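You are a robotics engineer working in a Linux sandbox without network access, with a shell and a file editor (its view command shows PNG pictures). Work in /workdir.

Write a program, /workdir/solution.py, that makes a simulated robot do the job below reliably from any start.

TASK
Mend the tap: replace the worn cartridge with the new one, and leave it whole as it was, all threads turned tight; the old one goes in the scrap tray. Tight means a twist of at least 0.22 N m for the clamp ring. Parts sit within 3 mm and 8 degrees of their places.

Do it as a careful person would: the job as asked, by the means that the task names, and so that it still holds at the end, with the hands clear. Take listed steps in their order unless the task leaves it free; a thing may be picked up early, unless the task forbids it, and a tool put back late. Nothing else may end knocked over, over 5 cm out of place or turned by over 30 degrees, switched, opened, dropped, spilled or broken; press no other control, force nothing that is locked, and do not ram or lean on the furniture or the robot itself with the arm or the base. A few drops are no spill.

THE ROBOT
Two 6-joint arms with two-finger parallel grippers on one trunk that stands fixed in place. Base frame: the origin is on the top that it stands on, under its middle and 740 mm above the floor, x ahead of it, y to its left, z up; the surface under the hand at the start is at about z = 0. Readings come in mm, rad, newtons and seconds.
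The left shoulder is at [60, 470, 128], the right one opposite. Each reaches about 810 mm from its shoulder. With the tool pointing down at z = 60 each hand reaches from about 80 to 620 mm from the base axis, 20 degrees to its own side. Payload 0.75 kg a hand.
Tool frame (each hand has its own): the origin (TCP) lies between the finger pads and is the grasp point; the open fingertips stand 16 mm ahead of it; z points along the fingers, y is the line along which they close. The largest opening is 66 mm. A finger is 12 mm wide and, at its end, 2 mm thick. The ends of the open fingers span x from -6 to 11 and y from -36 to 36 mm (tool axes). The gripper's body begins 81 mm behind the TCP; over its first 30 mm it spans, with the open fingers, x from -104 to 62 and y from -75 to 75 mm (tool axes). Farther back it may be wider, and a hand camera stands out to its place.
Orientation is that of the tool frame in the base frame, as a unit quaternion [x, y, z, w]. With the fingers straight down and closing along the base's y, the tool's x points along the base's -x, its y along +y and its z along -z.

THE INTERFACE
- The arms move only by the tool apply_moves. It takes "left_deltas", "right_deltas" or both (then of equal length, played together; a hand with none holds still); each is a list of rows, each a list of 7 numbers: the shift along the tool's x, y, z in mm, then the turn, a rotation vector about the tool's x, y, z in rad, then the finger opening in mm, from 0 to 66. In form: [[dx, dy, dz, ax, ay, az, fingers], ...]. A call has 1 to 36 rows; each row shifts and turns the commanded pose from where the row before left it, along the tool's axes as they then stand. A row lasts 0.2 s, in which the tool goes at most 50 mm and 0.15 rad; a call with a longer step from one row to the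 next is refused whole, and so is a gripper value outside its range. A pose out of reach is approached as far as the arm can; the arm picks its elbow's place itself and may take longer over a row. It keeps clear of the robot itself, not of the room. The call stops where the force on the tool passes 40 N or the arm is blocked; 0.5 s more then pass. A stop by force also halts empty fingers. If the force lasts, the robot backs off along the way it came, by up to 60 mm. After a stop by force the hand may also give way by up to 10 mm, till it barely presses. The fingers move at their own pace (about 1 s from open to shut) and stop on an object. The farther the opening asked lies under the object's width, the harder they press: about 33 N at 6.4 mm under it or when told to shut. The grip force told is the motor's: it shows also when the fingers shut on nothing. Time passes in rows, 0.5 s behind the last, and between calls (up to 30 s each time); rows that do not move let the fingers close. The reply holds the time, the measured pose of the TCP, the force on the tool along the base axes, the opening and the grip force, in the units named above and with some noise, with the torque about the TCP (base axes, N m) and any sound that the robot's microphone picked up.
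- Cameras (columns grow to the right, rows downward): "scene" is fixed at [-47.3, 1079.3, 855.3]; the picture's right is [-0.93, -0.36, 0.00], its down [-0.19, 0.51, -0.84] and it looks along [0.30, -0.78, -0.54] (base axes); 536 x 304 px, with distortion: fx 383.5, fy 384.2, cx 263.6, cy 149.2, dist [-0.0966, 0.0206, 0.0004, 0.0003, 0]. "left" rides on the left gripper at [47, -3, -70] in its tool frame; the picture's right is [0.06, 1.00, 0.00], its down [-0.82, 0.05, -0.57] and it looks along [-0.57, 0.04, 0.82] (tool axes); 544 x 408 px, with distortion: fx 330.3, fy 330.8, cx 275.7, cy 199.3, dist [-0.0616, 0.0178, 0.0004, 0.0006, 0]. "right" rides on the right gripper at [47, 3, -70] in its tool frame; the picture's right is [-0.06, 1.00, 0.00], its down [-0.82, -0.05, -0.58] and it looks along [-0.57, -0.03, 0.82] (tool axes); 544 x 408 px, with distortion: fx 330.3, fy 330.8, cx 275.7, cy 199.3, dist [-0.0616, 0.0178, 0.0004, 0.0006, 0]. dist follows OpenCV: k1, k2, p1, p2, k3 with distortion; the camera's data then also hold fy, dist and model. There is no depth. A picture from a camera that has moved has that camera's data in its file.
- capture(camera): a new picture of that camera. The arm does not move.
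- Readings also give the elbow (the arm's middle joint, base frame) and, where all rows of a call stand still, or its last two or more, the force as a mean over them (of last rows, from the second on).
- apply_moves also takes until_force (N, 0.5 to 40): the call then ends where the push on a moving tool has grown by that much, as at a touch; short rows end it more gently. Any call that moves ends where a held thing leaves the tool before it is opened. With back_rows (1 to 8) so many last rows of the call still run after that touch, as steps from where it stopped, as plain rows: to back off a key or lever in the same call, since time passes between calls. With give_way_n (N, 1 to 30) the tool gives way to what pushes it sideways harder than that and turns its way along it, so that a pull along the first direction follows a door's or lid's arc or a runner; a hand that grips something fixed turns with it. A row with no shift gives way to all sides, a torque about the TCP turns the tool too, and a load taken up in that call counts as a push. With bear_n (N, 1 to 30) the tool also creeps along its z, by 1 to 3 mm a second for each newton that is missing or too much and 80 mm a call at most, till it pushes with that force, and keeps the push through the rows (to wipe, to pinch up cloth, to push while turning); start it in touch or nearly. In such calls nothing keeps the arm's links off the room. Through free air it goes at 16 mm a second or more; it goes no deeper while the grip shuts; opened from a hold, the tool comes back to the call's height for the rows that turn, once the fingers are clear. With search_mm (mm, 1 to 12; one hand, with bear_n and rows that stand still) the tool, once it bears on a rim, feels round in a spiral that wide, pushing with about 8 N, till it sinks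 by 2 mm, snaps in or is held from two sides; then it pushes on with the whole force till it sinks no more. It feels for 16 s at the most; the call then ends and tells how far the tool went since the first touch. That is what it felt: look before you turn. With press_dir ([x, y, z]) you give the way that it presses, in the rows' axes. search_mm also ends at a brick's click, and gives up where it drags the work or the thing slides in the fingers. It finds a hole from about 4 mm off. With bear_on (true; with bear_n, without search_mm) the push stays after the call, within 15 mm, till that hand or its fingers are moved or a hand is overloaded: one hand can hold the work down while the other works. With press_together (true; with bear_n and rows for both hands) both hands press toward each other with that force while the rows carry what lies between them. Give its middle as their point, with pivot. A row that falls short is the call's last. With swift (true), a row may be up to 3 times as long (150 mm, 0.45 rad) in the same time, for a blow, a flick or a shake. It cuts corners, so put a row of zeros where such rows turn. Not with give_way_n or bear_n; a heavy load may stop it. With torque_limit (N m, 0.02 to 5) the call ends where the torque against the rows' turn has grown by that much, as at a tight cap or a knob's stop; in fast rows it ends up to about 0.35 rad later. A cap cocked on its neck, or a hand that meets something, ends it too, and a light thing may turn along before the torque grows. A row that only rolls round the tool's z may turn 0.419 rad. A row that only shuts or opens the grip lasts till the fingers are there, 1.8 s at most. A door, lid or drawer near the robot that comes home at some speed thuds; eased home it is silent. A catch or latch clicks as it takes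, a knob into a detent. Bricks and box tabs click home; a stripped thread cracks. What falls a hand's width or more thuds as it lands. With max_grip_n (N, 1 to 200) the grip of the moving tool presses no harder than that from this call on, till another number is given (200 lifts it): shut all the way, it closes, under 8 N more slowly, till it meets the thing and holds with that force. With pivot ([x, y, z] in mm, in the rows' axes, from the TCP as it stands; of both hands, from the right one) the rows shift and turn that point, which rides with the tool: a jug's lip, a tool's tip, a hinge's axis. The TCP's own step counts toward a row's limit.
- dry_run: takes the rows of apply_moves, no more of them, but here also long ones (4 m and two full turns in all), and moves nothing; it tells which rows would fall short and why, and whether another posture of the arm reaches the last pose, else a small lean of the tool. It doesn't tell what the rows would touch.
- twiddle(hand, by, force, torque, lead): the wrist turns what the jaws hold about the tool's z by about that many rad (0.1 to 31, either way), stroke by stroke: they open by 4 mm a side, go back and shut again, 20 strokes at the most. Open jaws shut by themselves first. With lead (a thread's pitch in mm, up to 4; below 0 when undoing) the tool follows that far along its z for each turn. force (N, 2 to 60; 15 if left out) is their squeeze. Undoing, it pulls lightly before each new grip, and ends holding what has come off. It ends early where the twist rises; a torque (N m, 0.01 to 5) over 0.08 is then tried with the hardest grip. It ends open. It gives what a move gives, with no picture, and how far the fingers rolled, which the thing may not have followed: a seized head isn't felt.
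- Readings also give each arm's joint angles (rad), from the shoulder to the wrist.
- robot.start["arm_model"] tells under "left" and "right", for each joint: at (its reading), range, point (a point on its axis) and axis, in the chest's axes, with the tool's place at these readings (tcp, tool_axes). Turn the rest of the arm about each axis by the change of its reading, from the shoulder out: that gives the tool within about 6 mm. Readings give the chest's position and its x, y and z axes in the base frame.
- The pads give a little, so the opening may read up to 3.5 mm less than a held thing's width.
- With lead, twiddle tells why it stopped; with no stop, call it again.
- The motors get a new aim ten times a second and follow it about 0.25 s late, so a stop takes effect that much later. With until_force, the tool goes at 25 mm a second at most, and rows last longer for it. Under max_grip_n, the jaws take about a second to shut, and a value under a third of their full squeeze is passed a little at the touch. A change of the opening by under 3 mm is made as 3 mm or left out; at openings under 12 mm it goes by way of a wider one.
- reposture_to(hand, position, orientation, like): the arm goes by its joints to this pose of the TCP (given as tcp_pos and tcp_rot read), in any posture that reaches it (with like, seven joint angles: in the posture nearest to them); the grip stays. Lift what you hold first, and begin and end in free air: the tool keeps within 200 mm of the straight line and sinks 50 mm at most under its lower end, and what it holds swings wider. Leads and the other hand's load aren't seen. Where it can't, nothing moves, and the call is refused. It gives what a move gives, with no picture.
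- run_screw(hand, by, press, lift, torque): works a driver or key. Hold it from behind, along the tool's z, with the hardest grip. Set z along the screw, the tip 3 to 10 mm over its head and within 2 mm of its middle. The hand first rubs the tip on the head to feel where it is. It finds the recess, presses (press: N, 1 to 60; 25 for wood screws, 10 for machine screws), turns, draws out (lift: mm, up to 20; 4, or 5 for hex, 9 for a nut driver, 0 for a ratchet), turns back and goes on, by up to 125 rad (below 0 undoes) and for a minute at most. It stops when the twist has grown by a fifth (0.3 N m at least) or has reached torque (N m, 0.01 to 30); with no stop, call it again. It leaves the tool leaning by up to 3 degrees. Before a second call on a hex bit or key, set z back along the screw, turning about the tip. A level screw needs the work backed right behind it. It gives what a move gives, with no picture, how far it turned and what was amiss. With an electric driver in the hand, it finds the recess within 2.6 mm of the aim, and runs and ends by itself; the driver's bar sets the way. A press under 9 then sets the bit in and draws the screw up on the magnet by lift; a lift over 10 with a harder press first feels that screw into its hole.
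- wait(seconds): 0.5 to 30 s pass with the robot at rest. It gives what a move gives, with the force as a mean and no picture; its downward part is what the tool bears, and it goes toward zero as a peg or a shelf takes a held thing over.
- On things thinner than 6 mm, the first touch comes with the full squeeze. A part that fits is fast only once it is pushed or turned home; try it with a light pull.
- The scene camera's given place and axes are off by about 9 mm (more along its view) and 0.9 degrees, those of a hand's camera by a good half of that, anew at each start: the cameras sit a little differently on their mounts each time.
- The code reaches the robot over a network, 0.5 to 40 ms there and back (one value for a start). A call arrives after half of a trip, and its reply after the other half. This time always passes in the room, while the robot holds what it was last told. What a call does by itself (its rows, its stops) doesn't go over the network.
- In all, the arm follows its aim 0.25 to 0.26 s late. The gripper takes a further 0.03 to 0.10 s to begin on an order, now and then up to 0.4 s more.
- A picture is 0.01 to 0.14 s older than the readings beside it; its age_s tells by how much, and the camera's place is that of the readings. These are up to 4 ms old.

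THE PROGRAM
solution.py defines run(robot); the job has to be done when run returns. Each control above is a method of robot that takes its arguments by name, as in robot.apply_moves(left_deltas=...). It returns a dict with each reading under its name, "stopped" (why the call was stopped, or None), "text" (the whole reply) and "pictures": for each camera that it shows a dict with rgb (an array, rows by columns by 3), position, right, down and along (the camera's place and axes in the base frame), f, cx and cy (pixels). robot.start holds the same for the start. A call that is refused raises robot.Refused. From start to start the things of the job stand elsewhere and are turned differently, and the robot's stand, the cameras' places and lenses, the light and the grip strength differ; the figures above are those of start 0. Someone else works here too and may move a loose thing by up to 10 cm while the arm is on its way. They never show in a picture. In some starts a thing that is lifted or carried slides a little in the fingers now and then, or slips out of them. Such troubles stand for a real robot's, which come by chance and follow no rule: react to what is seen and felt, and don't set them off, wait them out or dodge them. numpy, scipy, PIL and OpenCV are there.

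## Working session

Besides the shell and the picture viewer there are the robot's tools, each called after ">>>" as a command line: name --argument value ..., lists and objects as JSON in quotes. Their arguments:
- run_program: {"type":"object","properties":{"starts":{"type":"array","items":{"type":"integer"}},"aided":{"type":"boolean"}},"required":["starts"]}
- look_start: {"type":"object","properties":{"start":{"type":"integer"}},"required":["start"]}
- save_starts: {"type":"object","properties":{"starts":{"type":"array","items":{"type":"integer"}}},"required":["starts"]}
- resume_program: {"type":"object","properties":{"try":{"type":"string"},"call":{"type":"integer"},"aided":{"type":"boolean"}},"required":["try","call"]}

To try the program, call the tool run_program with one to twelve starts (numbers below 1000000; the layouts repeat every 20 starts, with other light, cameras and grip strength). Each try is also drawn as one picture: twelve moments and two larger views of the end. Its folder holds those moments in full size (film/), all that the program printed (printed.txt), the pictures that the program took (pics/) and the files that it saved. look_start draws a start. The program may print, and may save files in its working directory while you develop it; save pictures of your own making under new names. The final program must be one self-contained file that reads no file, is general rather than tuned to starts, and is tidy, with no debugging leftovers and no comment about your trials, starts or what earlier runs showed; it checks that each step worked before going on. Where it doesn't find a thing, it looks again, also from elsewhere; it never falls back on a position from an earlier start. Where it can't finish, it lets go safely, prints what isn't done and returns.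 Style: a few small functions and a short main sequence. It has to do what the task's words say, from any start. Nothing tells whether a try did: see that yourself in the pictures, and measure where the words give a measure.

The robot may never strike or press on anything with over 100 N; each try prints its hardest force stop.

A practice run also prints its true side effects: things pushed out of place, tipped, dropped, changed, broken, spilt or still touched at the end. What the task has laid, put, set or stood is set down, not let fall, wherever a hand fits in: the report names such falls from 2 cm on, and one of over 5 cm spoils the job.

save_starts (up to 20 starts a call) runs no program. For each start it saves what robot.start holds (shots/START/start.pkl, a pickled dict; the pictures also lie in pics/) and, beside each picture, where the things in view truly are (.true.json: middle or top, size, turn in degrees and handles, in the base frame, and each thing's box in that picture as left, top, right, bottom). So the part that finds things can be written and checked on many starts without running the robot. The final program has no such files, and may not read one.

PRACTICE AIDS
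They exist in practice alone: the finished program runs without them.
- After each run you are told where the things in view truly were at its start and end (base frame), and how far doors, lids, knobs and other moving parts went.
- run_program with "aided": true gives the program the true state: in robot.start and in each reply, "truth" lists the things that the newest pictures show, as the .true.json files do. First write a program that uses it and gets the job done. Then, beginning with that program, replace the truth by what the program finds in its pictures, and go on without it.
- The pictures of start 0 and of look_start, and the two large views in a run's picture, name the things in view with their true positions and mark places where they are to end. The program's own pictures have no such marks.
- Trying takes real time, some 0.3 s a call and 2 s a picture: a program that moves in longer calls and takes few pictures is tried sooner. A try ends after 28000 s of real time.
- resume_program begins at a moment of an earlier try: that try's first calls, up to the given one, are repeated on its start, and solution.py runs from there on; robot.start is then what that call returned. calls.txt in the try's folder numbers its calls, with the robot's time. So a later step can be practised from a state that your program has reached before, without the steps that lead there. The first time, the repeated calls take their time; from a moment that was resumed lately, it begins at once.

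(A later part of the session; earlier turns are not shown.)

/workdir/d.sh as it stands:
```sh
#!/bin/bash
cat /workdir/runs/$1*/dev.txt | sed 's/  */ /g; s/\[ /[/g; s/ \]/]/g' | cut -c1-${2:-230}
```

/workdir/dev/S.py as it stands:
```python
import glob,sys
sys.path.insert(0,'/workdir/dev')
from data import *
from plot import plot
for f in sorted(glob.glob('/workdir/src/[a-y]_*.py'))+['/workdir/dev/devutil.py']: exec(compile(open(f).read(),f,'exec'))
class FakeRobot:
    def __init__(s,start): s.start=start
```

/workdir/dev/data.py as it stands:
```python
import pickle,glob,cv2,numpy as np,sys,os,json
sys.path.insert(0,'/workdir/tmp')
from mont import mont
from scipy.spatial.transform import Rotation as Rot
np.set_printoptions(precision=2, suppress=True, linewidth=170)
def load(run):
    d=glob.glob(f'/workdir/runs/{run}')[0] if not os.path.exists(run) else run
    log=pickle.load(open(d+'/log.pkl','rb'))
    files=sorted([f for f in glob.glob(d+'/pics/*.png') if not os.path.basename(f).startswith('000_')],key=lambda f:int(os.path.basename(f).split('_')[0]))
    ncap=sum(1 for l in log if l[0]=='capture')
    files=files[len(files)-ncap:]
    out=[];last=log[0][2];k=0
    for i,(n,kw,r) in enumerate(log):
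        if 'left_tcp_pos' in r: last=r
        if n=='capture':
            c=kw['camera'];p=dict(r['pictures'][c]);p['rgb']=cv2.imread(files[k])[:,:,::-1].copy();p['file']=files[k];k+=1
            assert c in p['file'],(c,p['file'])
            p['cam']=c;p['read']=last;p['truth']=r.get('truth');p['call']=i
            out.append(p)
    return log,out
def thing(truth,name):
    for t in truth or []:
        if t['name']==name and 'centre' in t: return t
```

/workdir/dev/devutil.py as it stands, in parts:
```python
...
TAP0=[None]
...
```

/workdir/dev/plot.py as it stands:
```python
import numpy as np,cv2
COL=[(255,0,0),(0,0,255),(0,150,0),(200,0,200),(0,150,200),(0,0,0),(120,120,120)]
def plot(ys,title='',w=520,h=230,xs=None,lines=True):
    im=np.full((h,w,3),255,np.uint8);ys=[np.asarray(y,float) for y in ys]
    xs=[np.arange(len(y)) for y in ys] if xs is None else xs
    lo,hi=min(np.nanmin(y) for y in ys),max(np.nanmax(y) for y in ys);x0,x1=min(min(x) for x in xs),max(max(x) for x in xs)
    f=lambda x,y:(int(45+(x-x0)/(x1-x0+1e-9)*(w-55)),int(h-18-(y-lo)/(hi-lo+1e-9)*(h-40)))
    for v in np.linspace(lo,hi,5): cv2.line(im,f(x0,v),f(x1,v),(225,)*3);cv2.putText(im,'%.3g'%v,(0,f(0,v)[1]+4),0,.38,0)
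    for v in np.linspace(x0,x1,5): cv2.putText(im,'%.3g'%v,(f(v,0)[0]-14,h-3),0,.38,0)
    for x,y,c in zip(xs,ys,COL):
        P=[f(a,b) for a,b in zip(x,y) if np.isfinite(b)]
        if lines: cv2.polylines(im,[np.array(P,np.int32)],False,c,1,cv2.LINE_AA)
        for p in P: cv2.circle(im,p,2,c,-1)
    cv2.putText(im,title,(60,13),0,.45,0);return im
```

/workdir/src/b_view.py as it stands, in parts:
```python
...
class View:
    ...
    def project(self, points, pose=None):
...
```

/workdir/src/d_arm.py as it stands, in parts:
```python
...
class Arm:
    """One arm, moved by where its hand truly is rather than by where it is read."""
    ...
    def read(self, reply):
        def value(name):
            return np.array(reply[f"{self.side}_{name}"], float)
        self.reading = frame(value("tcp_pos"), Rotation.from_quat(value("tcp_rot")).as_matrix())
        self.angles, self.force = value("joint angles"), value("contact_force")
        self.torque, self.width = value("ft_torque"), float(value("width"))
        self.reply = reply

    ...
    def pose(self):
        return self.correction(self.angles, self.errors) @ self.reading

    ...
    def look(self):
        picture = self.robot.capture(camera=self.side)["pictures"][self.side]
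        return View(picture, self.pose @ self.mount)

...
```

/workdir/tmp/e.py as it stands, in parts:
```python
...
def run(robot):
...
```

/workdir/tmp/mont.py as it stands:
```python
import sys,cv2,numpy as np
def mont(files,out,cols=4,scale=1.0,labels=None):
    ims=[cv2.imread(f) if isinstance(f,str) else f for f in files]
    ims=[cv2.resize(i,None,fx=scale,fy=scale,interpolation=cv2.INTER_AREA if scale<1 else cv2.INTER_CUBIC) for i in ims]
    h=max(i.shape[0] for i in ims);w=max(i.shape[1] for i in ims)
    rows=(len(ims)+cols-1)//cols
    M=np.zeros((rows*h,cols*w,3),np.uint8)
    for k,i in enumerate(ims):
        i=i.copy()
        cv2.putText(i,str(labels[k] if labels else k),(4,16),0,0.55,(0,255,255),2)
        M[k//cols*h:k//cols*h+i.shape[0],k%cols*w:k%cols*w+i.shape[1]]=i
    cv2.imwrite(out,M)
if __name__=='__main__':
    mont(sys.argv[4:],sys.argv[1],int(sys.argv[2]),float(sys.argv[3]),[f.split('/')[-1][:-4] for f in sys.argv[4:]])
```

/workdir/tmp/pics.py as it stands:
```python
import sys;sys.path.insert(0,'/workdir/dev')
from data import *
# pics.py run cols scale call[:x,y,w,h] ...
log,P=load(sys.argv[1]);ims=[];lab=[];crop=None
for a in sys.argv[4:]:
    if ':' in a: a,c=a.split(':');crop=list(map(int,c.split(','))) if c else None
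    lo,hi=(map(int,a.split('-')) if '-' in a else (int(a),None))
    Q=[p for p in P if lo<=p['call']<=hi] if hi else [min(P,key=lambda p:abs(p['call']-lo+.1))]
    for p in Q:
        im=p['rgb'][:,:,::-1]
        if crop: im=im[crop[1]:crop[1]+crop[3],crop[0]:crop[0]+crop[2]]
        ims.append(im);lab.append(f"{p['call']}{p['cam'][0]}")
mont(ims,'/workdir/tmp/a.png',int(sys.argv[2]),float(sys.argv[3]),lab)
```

>>> resume_program --try "017_start1" --call 622 --aided true

```text
start 1: the program ran to its end; ended at 713 s after 152 calls; force stops 2, the hardest at 45 N; side effects: none; picture: runs/018_start1/film.png
truly, at the start (base frame, mm): new cartridge middle [292.0, -30.0, 33.0], turned 141.0 degrees; tap lever middle [270.0, 100.0, 157.0], turned -90.0 degrees; chrome shroud middle [300.0, 100.0, 115.0], turned -90.0 degrees; scrap tray top [145.0, -19.0, 4.0], turned -69.0 degrees; leaflet middle [630.0, 228.0, 133.0], turned -93.0 degrees; scrap tray middle [145.0, -19.0, 13.0], turned -69.0 degrees
truly, at the end (base frame, mm): new cartridge middle [299.0, 100.0, 125.0], turned -93.0 degrees; tap lever middle [270.0, 101.0, 158.0], turned -93.0 degrees; chrome shroud middle [300.0, 100.0, 115.0], turned -89.0 degrees; worn cartridge middle [144.0, 3.0, 37.0], turned -93.0 degrees; scrap tray top [145.0, -19.0, 4.0], turned -69.0 degrees; scrap tray middle [145.0, -19.0, 13.0], turned -69.0 degrees; leaflet middle [630.0, 228.0, 133.0], turned -93.0 degrees
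```

```bash
cd /workdir && ./d.sh 018 170
```

```text
[4] [0. 0. 92.] yaw 1 tilt 0
[9] press l t 579.7 p [1.83 -0.67 160.03] tilt [-0.49 -0.28] yaw -0.0 F [2.9 -6.1 4.4] T [0.17 0.21 0.01] w 35.9 gf 0.1
[10] [0. 0. 92.] yaw 1 tilt 0
[11] press l t 580.7 p [1.82 -0.84 154.1] tilt [-0.72 -0.4] yaw 0.0 F [1.9 -4.8 6.] T [0.2 0.2 0.] w 36.1 gf 0.0
[12] [0. 0. 92.] yaw 1 tilt 0
[13] press l t 581.6 p [1.72 -1.03 154.24] tilt [-1.17 -0.64] yaw 0.0 F [2.3 -4.5 15.5] T [0.54 0.38 0.01] w 36.4 gf 1.8
[14] [0. 0. 92.] yaw 1 tilt 0
[15] press l t 582.6 p [1.77 -0.84 154.75] tilt [-1.97 -1.11] yaw -0.1 F [0.5 -0.4 20.8] T [0.73 0.4 0.03] w 36.7 gf 1.8
[16] [0. 0. 92.] yaw 1 tilt 0
[17] press l t 583.5 p [1.67 -0.93 154.9] tilt [-2.54 -1.46] yaw -0.1 F [-1.2 -0.5 30.9] T [0.99 0.56 0.04] w 37.2 gf 3.2
[18] [0. 0. 92.] yaw 1 tilt 0
[33] grip l t 599.8 p [-15.74 129.84 20.79] tilt [-0.1 0.13] yaw -0.8 F [1.8 -1.4 5.1] T [0.18 0.28 0.03] w 11.7 gf 32.9
[46] lever [-81.24 -4.35 21.49] [85. -4.6 167.] yaw -3 tilt 1
[54] try 0 0 0 [0.03 -0.3 167.96] [-0. 0.4 167.] yaw -3 tilt 2
[56] down [0.83 -0.16 161.35] [0.8 -2. 3.8] [-0. 0.4 160.] yaw -3 tilt 2 None
[58] down [0.96 -1.17 154.71] [0.5 -1.3 4.3] [1. -0.6 154.] yaw -3 tilt 2 None
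[60] down [0.56 -1.39 147.98] [0. -1.2 5.2] [1. -0.6 147.] yaw -3 tilt 1 None
[62] down [0.25 -1.37 141.08] [-0.7 -2.8 5.4] [-0. -0.6 141.] yaw -3 tilt 0 None
[64] down [-0.43 -2.78 138.56] [0.5 -2.5 9.9] [-0. 0.5 140.] yaw -1 tilt 2 None
[66] down [-0.64 -5.29 137.65] [-0.3 -4.2 19.9] [0. 0. 139.] yaw 0 tilt 2 None
[68] down [-0.55 -6.03 135.37] [-0.9 -2. 25.6] [0. 0. 139.] yaw 0 tilt 2 None
[70] None
[80] try 1.5 0 0 [1.32 -0.23 168.14] [-0. -0.6 139.] yaw -3 tilt 2
[82] down [1.32 -0.42 168.37] [0.3 -1.2 18.] [-0. -0.6 139.] yaw -3 tilt 2 None
[84] None
[89] try -1.5 0 0 [-2.02 -0.08 167.82] [-0. -0.6 139.] yaw -3 tilt 2
[91] down [-2.07 -0.14 167.97] [0. 0. 21.9] [-0. -0.6 139.] yaw -3 tilt 3 None
[93] None
[97] try 0 1.5 0 [0.26 1.28 168.2] [-0. -0.6 139.] yaw -3 tilt 2
[99] down [0.17 1.17 168.53] [-0.2 -1.7 19.9] [-0. -0.6 139.] yaw -3 tilt 2 None
[101] None
[106] try 0 -1.5 0 [0.17 -1.4 167.71] [-0. -0.6 139.] yaw -3 tilt 2
[108] down [0.17 -1.43 168.03] [0.3 -0.3 22.4] [-0. -0.6 139.] yaw -3 tilt 3 None
[110] None
[116] try 0 0 6 [0.11 0.27 167.79] [-0. -0.6 139.] yaw -3 tilt 3
[118] down [0.08 -0.09 167.8] [-0.2 -0.2 21.] [-0. -0. 139.] yaw -2 tilt 3 None
[120] None
[127] try 0 0 -6 [0.37 0.17 166.28] [-0. -0.6 140.] yaw -3 tilt 3
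[129] down [0.19 0.65 162.3] [1.7 -4.4 14.5] [-0. -0.6 139.] yaw -3 tilt 3 None
[131] None
[139] try 3 0 0 [2.82 0.01 167.68] [-0. -0. 139.] yaw -2 tilt 3
[141] down [2.81 -0.16 168.01] [-0.8 0.4 24.7] [-0. -0. 139.] yaw -2 tilt 3 None
[143] None
[148] try 0 -3 0 [0.22 -3.6 167.91] [-0. -0. 139.] yaw -2 tilt 3
[150] down [0.13 -4.03 168.39] [0. -2.5 20.] [-0. -0. 139.] yaw -2 tilt 3 None
[152] None
```

```bash
cd /workdir && python3 - <<'E'
import sys;sys.path.insert(0,'dev')
from data import *
log,P=load('018_start1')
for p in P:
    if p['call']<48:
        t=thing(p['truth'],'tap lever'); print(p['call'],p['cam'],p['read']['time_s'],p['read']['left_tcp_pos'],t and (t['centre'],t['yaw']))
for i,l in enumerate(log):
    if l[2].get('stopped'): print(i,l[2]['stopped'])
E
python3 tmp/pics.py 018_start1 3 1 4 19 22 25 28 34 55 64 69
```

```text
4 left 575.7 [303.7, 95.5, 176.5] ([251.0, 230.0, 18.0], -91.0)
7 left 577.7 [300.9, 93.0, 177.7] ([251.0, 230.0, 18.0], -91.0)
10 right 579.7 [300.4, 93.1, 161.0] ([251.0, 230.0, 18.0], -91.0)
12 right 580.7 [300.4, 92.9, 155.1] ([251.0, 230.0, 18.0], -91.0)
14 right 581.6 [300.3, 92.7, 155.3] ([251.0, 230.0, 18.0], -91.0)
16 right 582.6 [300.3, 92.9, 155.9] ([251.0, 230.0, 18.0], -91.0)
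18 right 583.5 [300.2, 92.8, 156.1] ([251.0, 230.0, 18.0], -91.0)
19 left 583.5 [300.2, 92.8, 156.1] ([251.0, 230.0, 18.0], -91.0)
22 left 586.2 [280.3, 220.4, 230.0] ([251.0, 230.0, 18.0], -91.0)
24 left 587.5 [282.0, 225.9, 219.5] ([251.0, 230.0, 18.0], -91.0)
27 left 589.8 [285.4, 225.2, 70.2] ([336.0, 220.0, 18.0], -89.0)
32 left 598.1 [284.2, 223.5, 22.8] ([336.0, 220.0, 18.0], -89.0)
34 left 599.8 [284.4, 224.0, 21.5] ([337.0, 226.0, 18.0], -95.0)
38 left 605.2 [300.0, 90.9, 213.6] ([353.0, 94.0, 210.0], -94.0)
40 left 607.2 [301.0, 94.6, 190.8] ([354.0, 99.0, 186.0], -93.0)
43 left 611.7 [300.9, 94.2, 191.4] ([353.0, 98.0, 187.0], -93.0)
46 left 616.1 [302.1, 93.9, 189.3] ([355.0, 97.0, 185.0], -93.0)
70 stopped in row 9 (left hand): the force on the tool passed its limit at 45 N (the readings are from after the stop); the commanded pose is now the measured one
73 stopped in row 1 (left hand): the force on the tool passed its limit at 40 N (the readings are from after the stop); the commanded pose is now the measured one
74 stopped in row 5 (left hand): the held thing left the tool; the commanded pose is now the measured one
```

View /workdir/tmp/a.png

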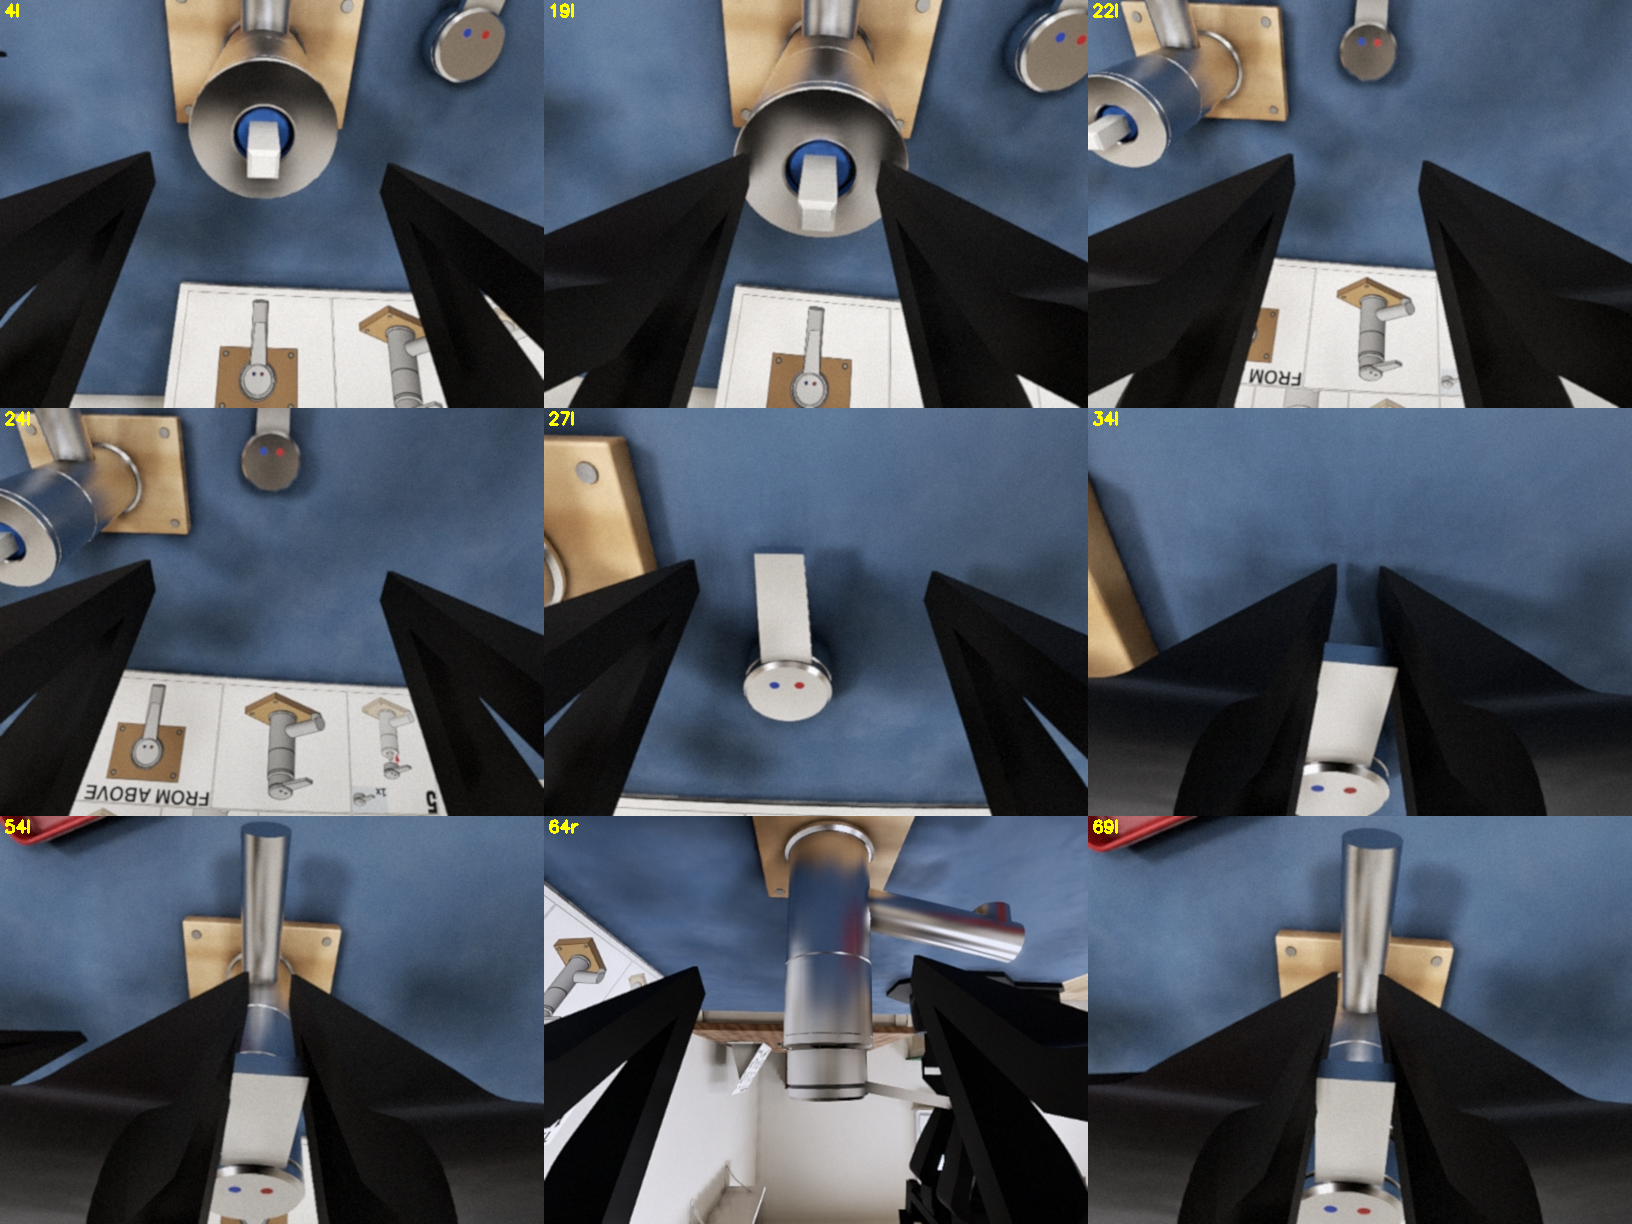

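```bash
cd /workdir && for r in 007 008 009 012 013; do echo == $r; ./d.sh $r 110 | grep -E "grip|open|try 0 0 0" | head -12; done; python3 - <<'E'
import sys;sys.path.insert(0,'dev')
from data import *
ims=[];lab=[]
for run,calls in(('017_start1',[7,10,12,26,29,33]),('015_start1',[9,12,14,26,31,37])):
    log,P=load(run)
    for c in calls:
        p=min(P,key=lambda p:abs(p['call']-c+.1)); ims.append(p['rgb'][:,:,::-1]); lab.append(run[:3]+' %d'%p['call'])
mont(ims,'tmp/a.png',3,1,lab)
E
```

```text
== 007
[8] open l t 80.3 p [-19.48 131.9 23.07] tilt [0.56 -0.1] yaw 0.2 F [-0.7 2.8 0.] T [-0.27 -0.11 0.02] w 65.8 
[29] grip l t 95.0 p [0.47 0.88 131.2] tilt [0.24 0.2] yaw 0.1 F [1.9 -3.2 -0.1] T [-0.24 -0.26 0.01] w 48.1 g
[50] open l t 110.7 p [-21.23 211.23 38.81] tilt [0.55 0.23] yaw 0.1 F [-2.8 1.7 -0.1] T [-0.18 -0.24 0.01] w 
== 008
[20] grip l t 137.2 p [-0.58 -0.16 124.7] tilt [-0.06 0.3] yaw -109.0 F [2.4 -4.1 -0.3] T [-0.14 -0.04 0.05] w
== 009
[3] grip l t 151.5 p [-0.4 0.45 124.8] tilt [0.1 0.26] yaw -91.6 F [2. -2.9 0.4] T [0.18 0.34 0.] w 43.4 gf 33
[14] grip l t 163.6 p [-0.46 -0.64 127.87] tilt [0.18 0.02] yaw -91.6 F [0.1 1.9 -0.3] T [0.23 0.25 -0.02] w 4
[22] grip l t 173.1 p [-0.31 -0.06 127.99] tilt [0.09 0.27] yaw -92.3 F [1.3 -2.9 5.8] T [0.37 0.05 0.04] w 43
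[32] grip l t 184.6 p [-0.29 0.45 129.11] tilt [0.58 0.1] yaw -91.6 F [-2. 3.4 0.5] T [0.19 -0.03 0.02] w 43.4
[48] grip l t 199.9 p [-0.48 -0.05 132.92] tilt [-0.38 -0.22] yaw -91.5 F [1.3 0.5 -1.1] T [-0.37 -0.08 -0.02]
[66] open l t 219.2 p [-98.33 209.22 31.07] tilt [-0.47 -0.39] yaw 0.5 F [3.4 -3. -4.4] T [-0.27 -0.12 0.04] w
[93] grip l t 238.2 p [0.52 0.75 130.17] tilt [-0.03 -0.17] yaw 0.2 F [1.2 -1.3 0.] T [-0.27 -0.04 -0.01] w 28
[115] open l t 253.8 p [-154.05 -96.05 45.55] tilt [-2.04 -0.41] yaw 0.3 F [1.3 -3.9 4.8] T [0.24 0.12 0.07] w
== 012
[17] grip l t 286.3 p [-8.42 -129.16 58.05] tilt [-0.09 0.19] yaw -129.0 F [2.6 -5.8 4.9] T [0.25 0.12 0.] w 1
[30] try 0 0 0 l t 309.1 p [-1.78 -0.51 179.12] tilt [-0.25 -0.28] yaw 0.1 F [1.8 -3.1 4.4] T [0.27 0.08 0.03]
== 013
[14] grip l t 282.2 p [-11.05 -133.54 61.32] tilt [-0.12 0.02] yaw -128.8 F [4.5 -11.7 4.1] T [0.26 0.04 0.02]
[36] try 0 0 0 [-0.27 0.15 113.82] [-0.5 0. 113.8] yaw 0 tilt 0
```

View /workdir/tmp/a.png

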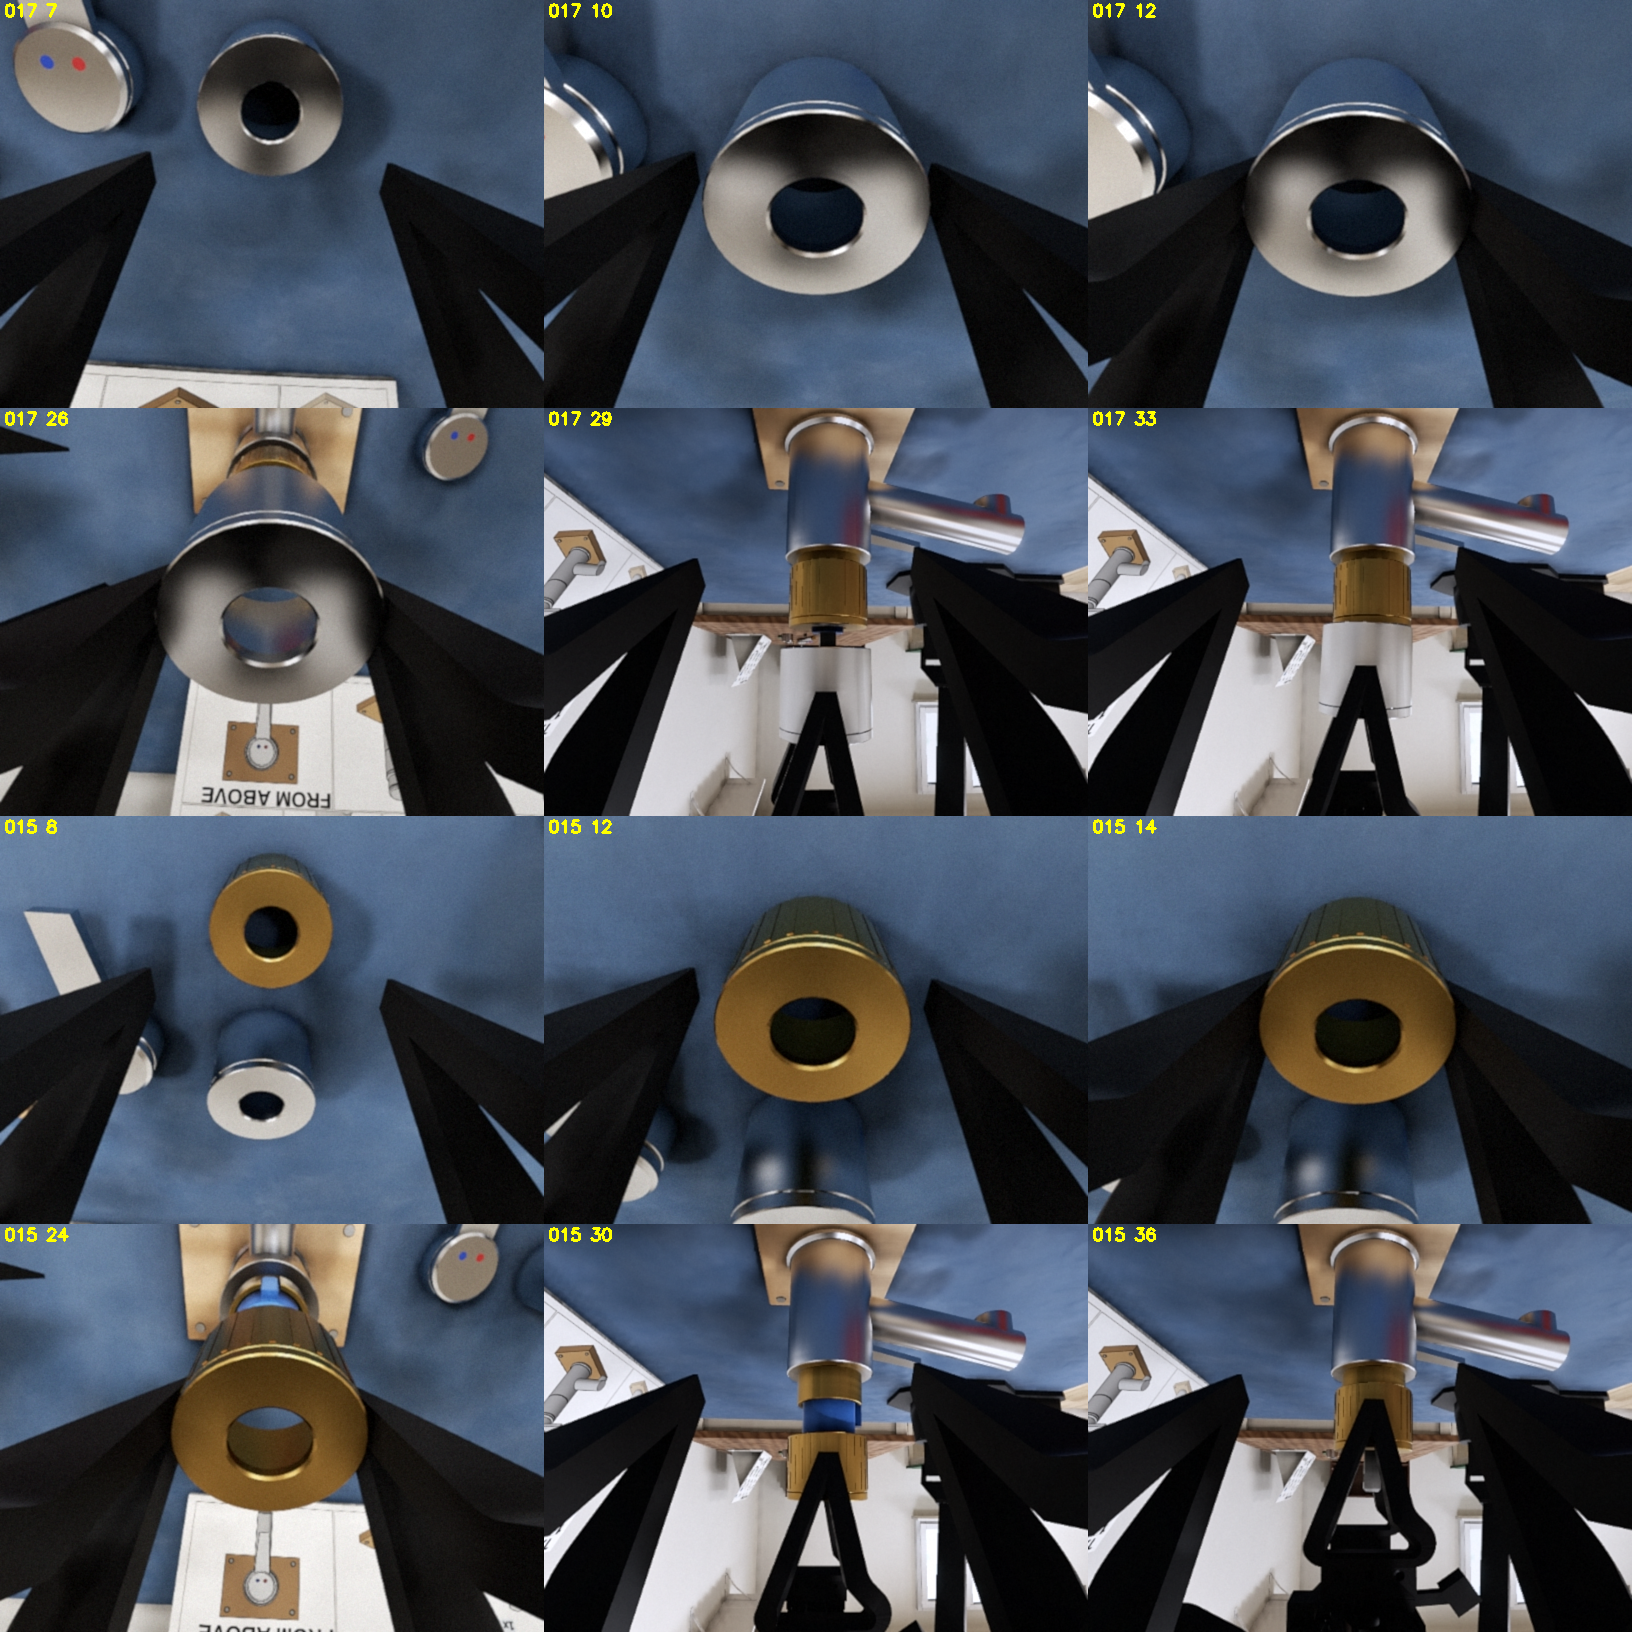

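```bash
cd /workdir && python3 - <<'E'
import sys;sys.path.insert(0,'dev')
from data import *
ims=[];lab=[]
for run,calls in(('013_start1',[6,13,15,24,42]),('009_start1',[84,92,105,113,117]),('006_start1',[60,80])):
    log,P=load(run); P=[p for p in P if p['cam']=='left']
    for c in calls:
        p=min(P,key=lambda p:abs(p['call']-c+.1)); ims.append(p['rgb'][:,:,::-1]); lab.append(run[:3]+' %d'%p['call'])
mont(ims,'tmp/a.png',3,1,lab)
E
```

```text
Traceback (most recent call last):
  File "<stdin>", line 7, in <module>
ValueError: min() iterable argument is empty
```

View /workdir/tmp/a.png

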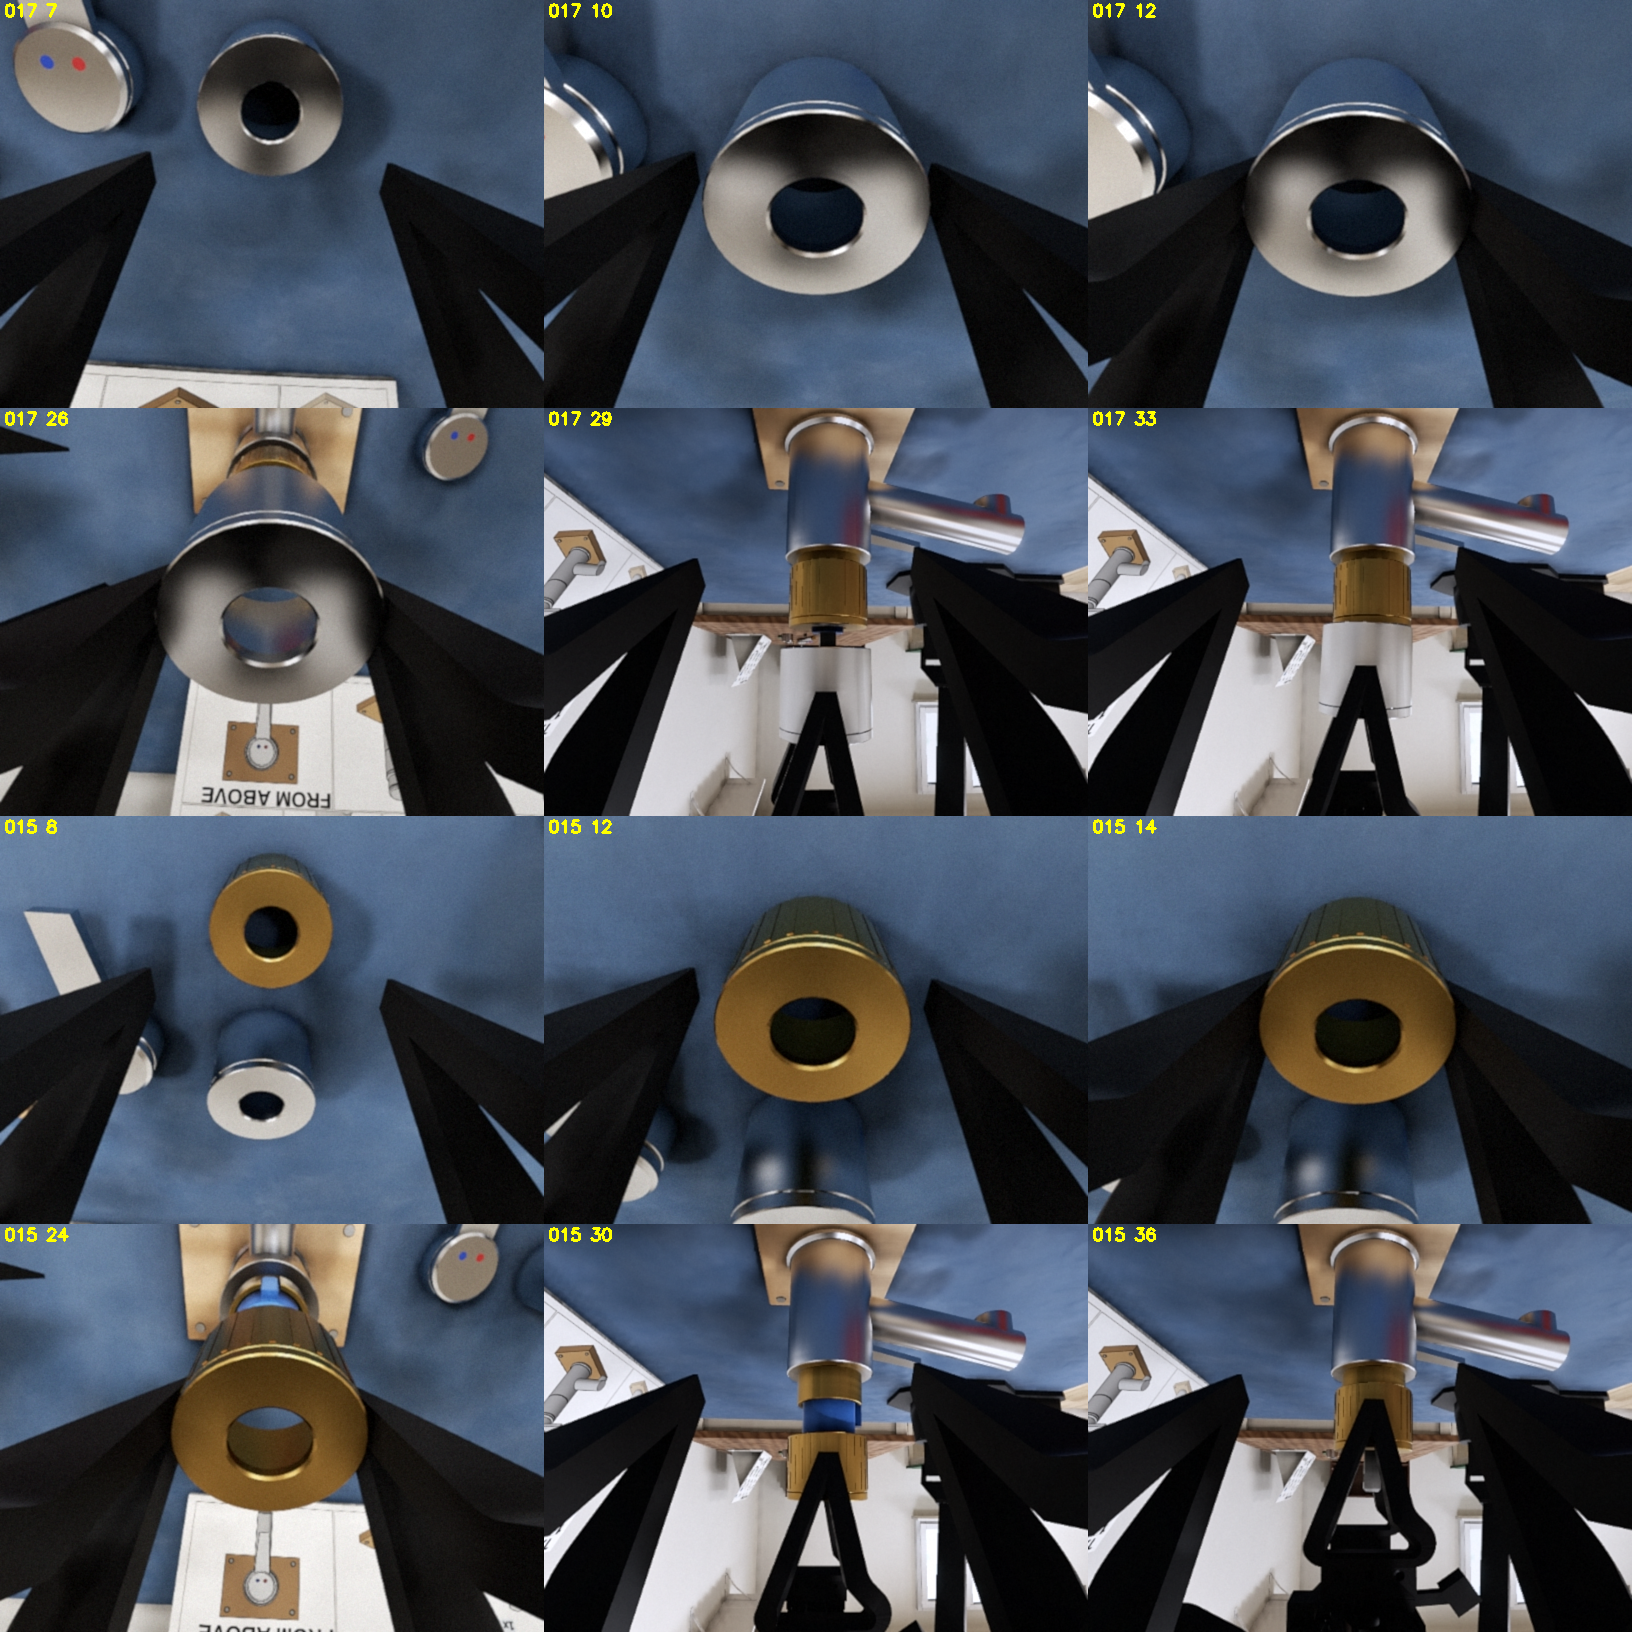

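```bash
cd /workdir && rm tmp/a.png; cat > tmp/mp.py <<'E'
import sys;sys.path.insert(0,'/workdir/dev')
from data import *
# mp.py cols scale crop run:call,call ...
ims=[];lab=[];crop=list(map(int,sys.argv[3].split(','))) if ',' in sys.argv[3] else None
if os.path.exists('/workdir/tmp/a.png'): os.remove('/workdir/tmp/a.png')
for a in sys.argv[4:]:
    run,calls=a.split(':'); log,P=load(run)
    for c in calls.split(','):
        Q=[p for p in P if p['cam'][0]==c[-1]] if c[-1] in 'lr' else P; c=int(c.rstrip('lr'))
        p=min(Q,key=lambda p:abs(p['call']-c+.1)); im=p['rgb'][:,:,::-1]
        if crop: im=im[crop[1]:crop[1]+crop[3],crop[0]:crop[0]+crop[2]]
        ims.append(im); lab.append(run.replace('_start','/')+' %d'%p['call'])
mont(ims,'/workdir/tmp/a.png',int(sys.argv[1]),float(sys.argv[2]),lab)
E
python3 tmp/mp.py 4 1.3 120,0,300,320 013*:6l,13l,15l,24l 009*:84l,92l,105l,117l 005*:57l,60l 007*:2l,5l
```

```text
(no output)
```

View /workdir/tmp/a.png

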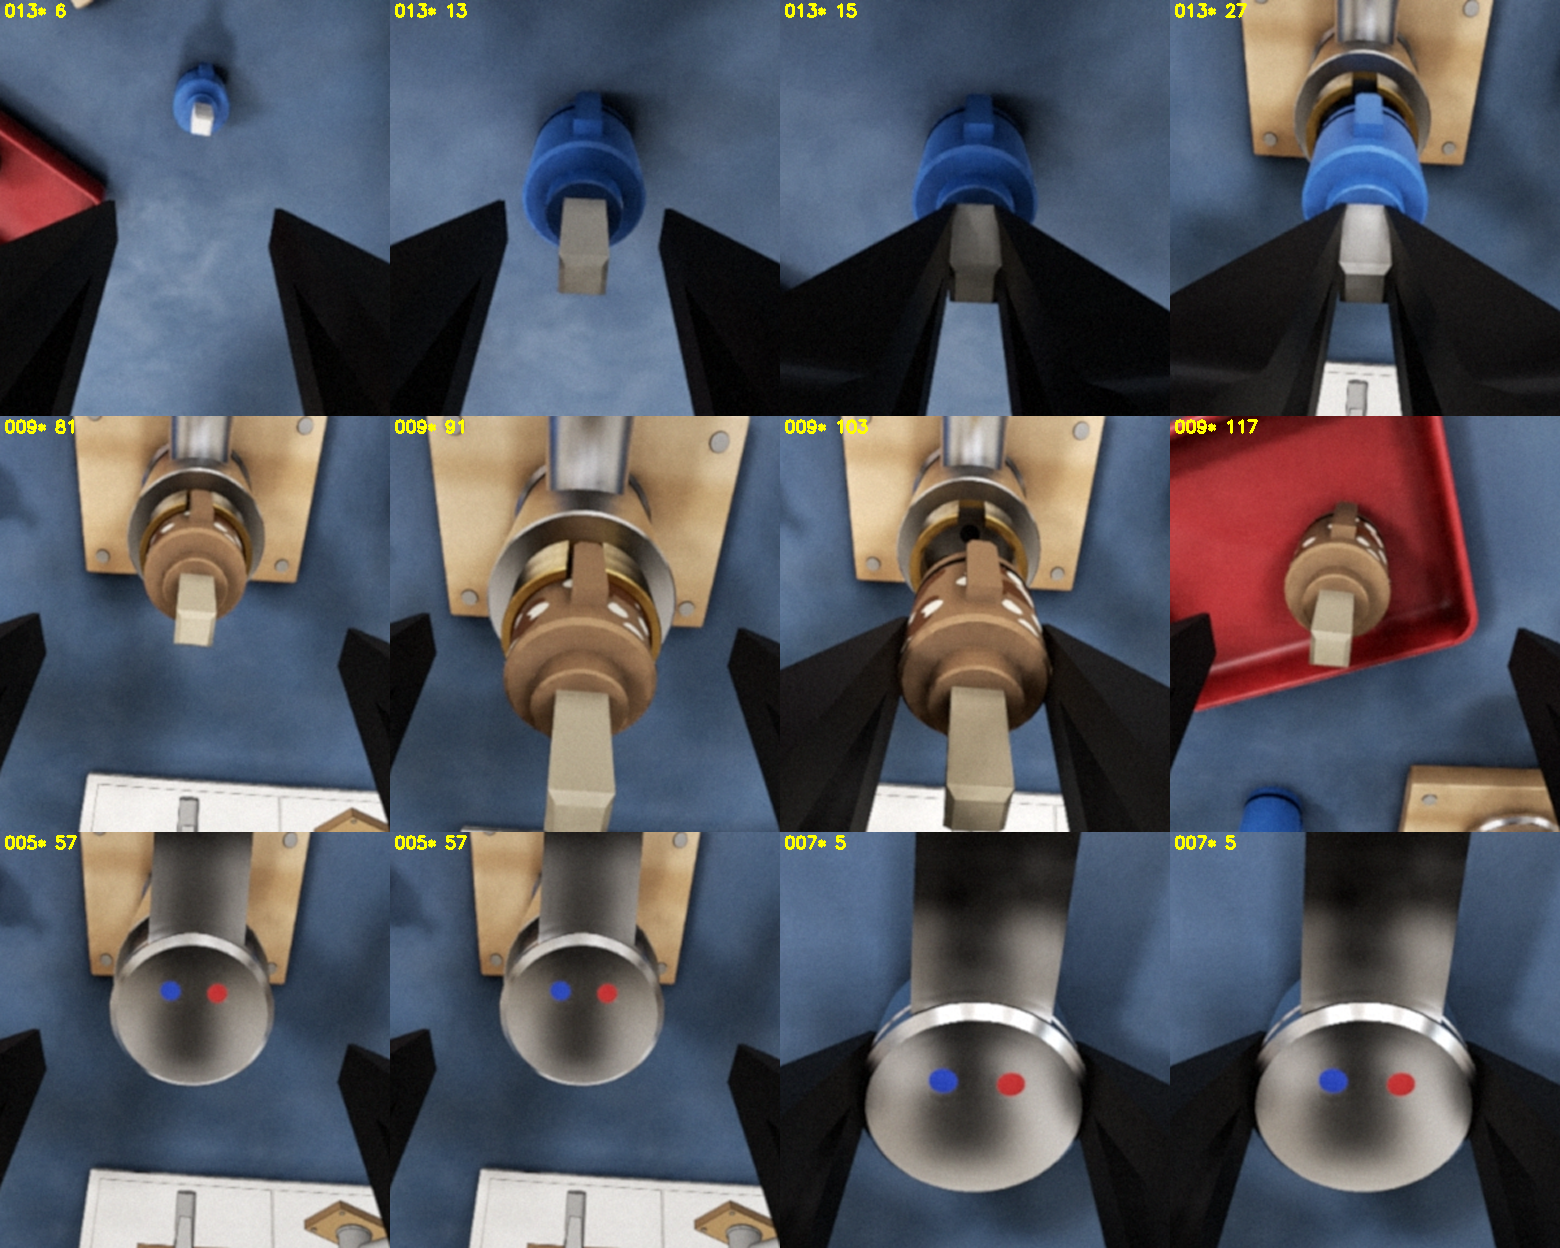

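```bash
cd /workdir && cat >> dev/S.py <<'E'
def views(run,state='runs/009_start1/state.pkl'):
    log,P=load(run); S,TAP0[0]=pickle.load(open('/workdir/'+state,'rb'))
    start=log[0][2]
    if 'arm_model' not in start: start['arm_model']=pickle.load(open('/workdir/shots/1/start.pkl','rb'))['arm_model']
    for c in ('left','right'): start.setdefault('pictures',{}).setdefault(c,dict(right=[1,0,0],down=[0,1,0],along=[0,0,1],position=[0,0,0]))
    A={s:Arm(FakeRobot(start),s) for s in('left','right')}
    for a,s in zip(A.values(),S): a.errors,a.mount,a.sightings=s
    out={}
    for p in P:
        a=A[p['cam']]; a.read(p['read']); a.robot.capture=lambda camera:{'pictures':{camera:p}}
        v=a.look(); v.p=p; v.hand=a.pose; v.w=a.width; out[p['call']]=v
    return out
E
cat > tmp/t9.py <<'E'
import sys;sys.path.insert(0,'/workdir/dev')
exec(open('/workdir/dev/S.py').read())
V={r:views(r+'_start1') for r in('007','017','018','013','015')}
def rect(v,c,ax,ay,hx,hy,s=8):
    x,y=np.meshgrid(np.arange(-hx,hx,1/s),np.arange(-hy,hy,1/s))
    px=v.project(np.array(c)+x[...,None]*ax+y[...,None]*ay).astype(np.float32)
    im=cv2.remap(v.p['rgb'][:,:,::-1],px[...,0],px[...,1],cv2.INTER_CUBIC)
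    for a in range(-hx//5*5,hx,5):
        for b in range(-hy//5*5,hy,5): cv2.circle(im,(int((a+hx)*s),int((b+hy)*s)),2 if a%10==0 and b%10==0 else 1,(0,255,0) if a and b else (0,0,255),-1)
    return im
X,Y,Z=np.eye(3)
v=V['018'][152]; print(v.pose[:3,3])
ims=[rect(v,(-30,0,150),X,-Z,60,35,7), rect(V['017'][29],(0,0,150),X,-Z,60,50,5), rect(V['018'][27],(56+10,120,26),X,-Y,90,30,4),rect(V['018'][27],(56+10,120,36),X,-Y,90,30,4)]
mont(ims,'tmp/a.png',2)
E
python3 tmp/t9.py
```

```text
Traceback (most recent call last):
  File "/workdir/tmp/t9.py", line 12, in <module>
    v=V['018'][152]; print(v.pose[:3,3])
      ~~~~~~~~^^^^^
KeyError: 152
```

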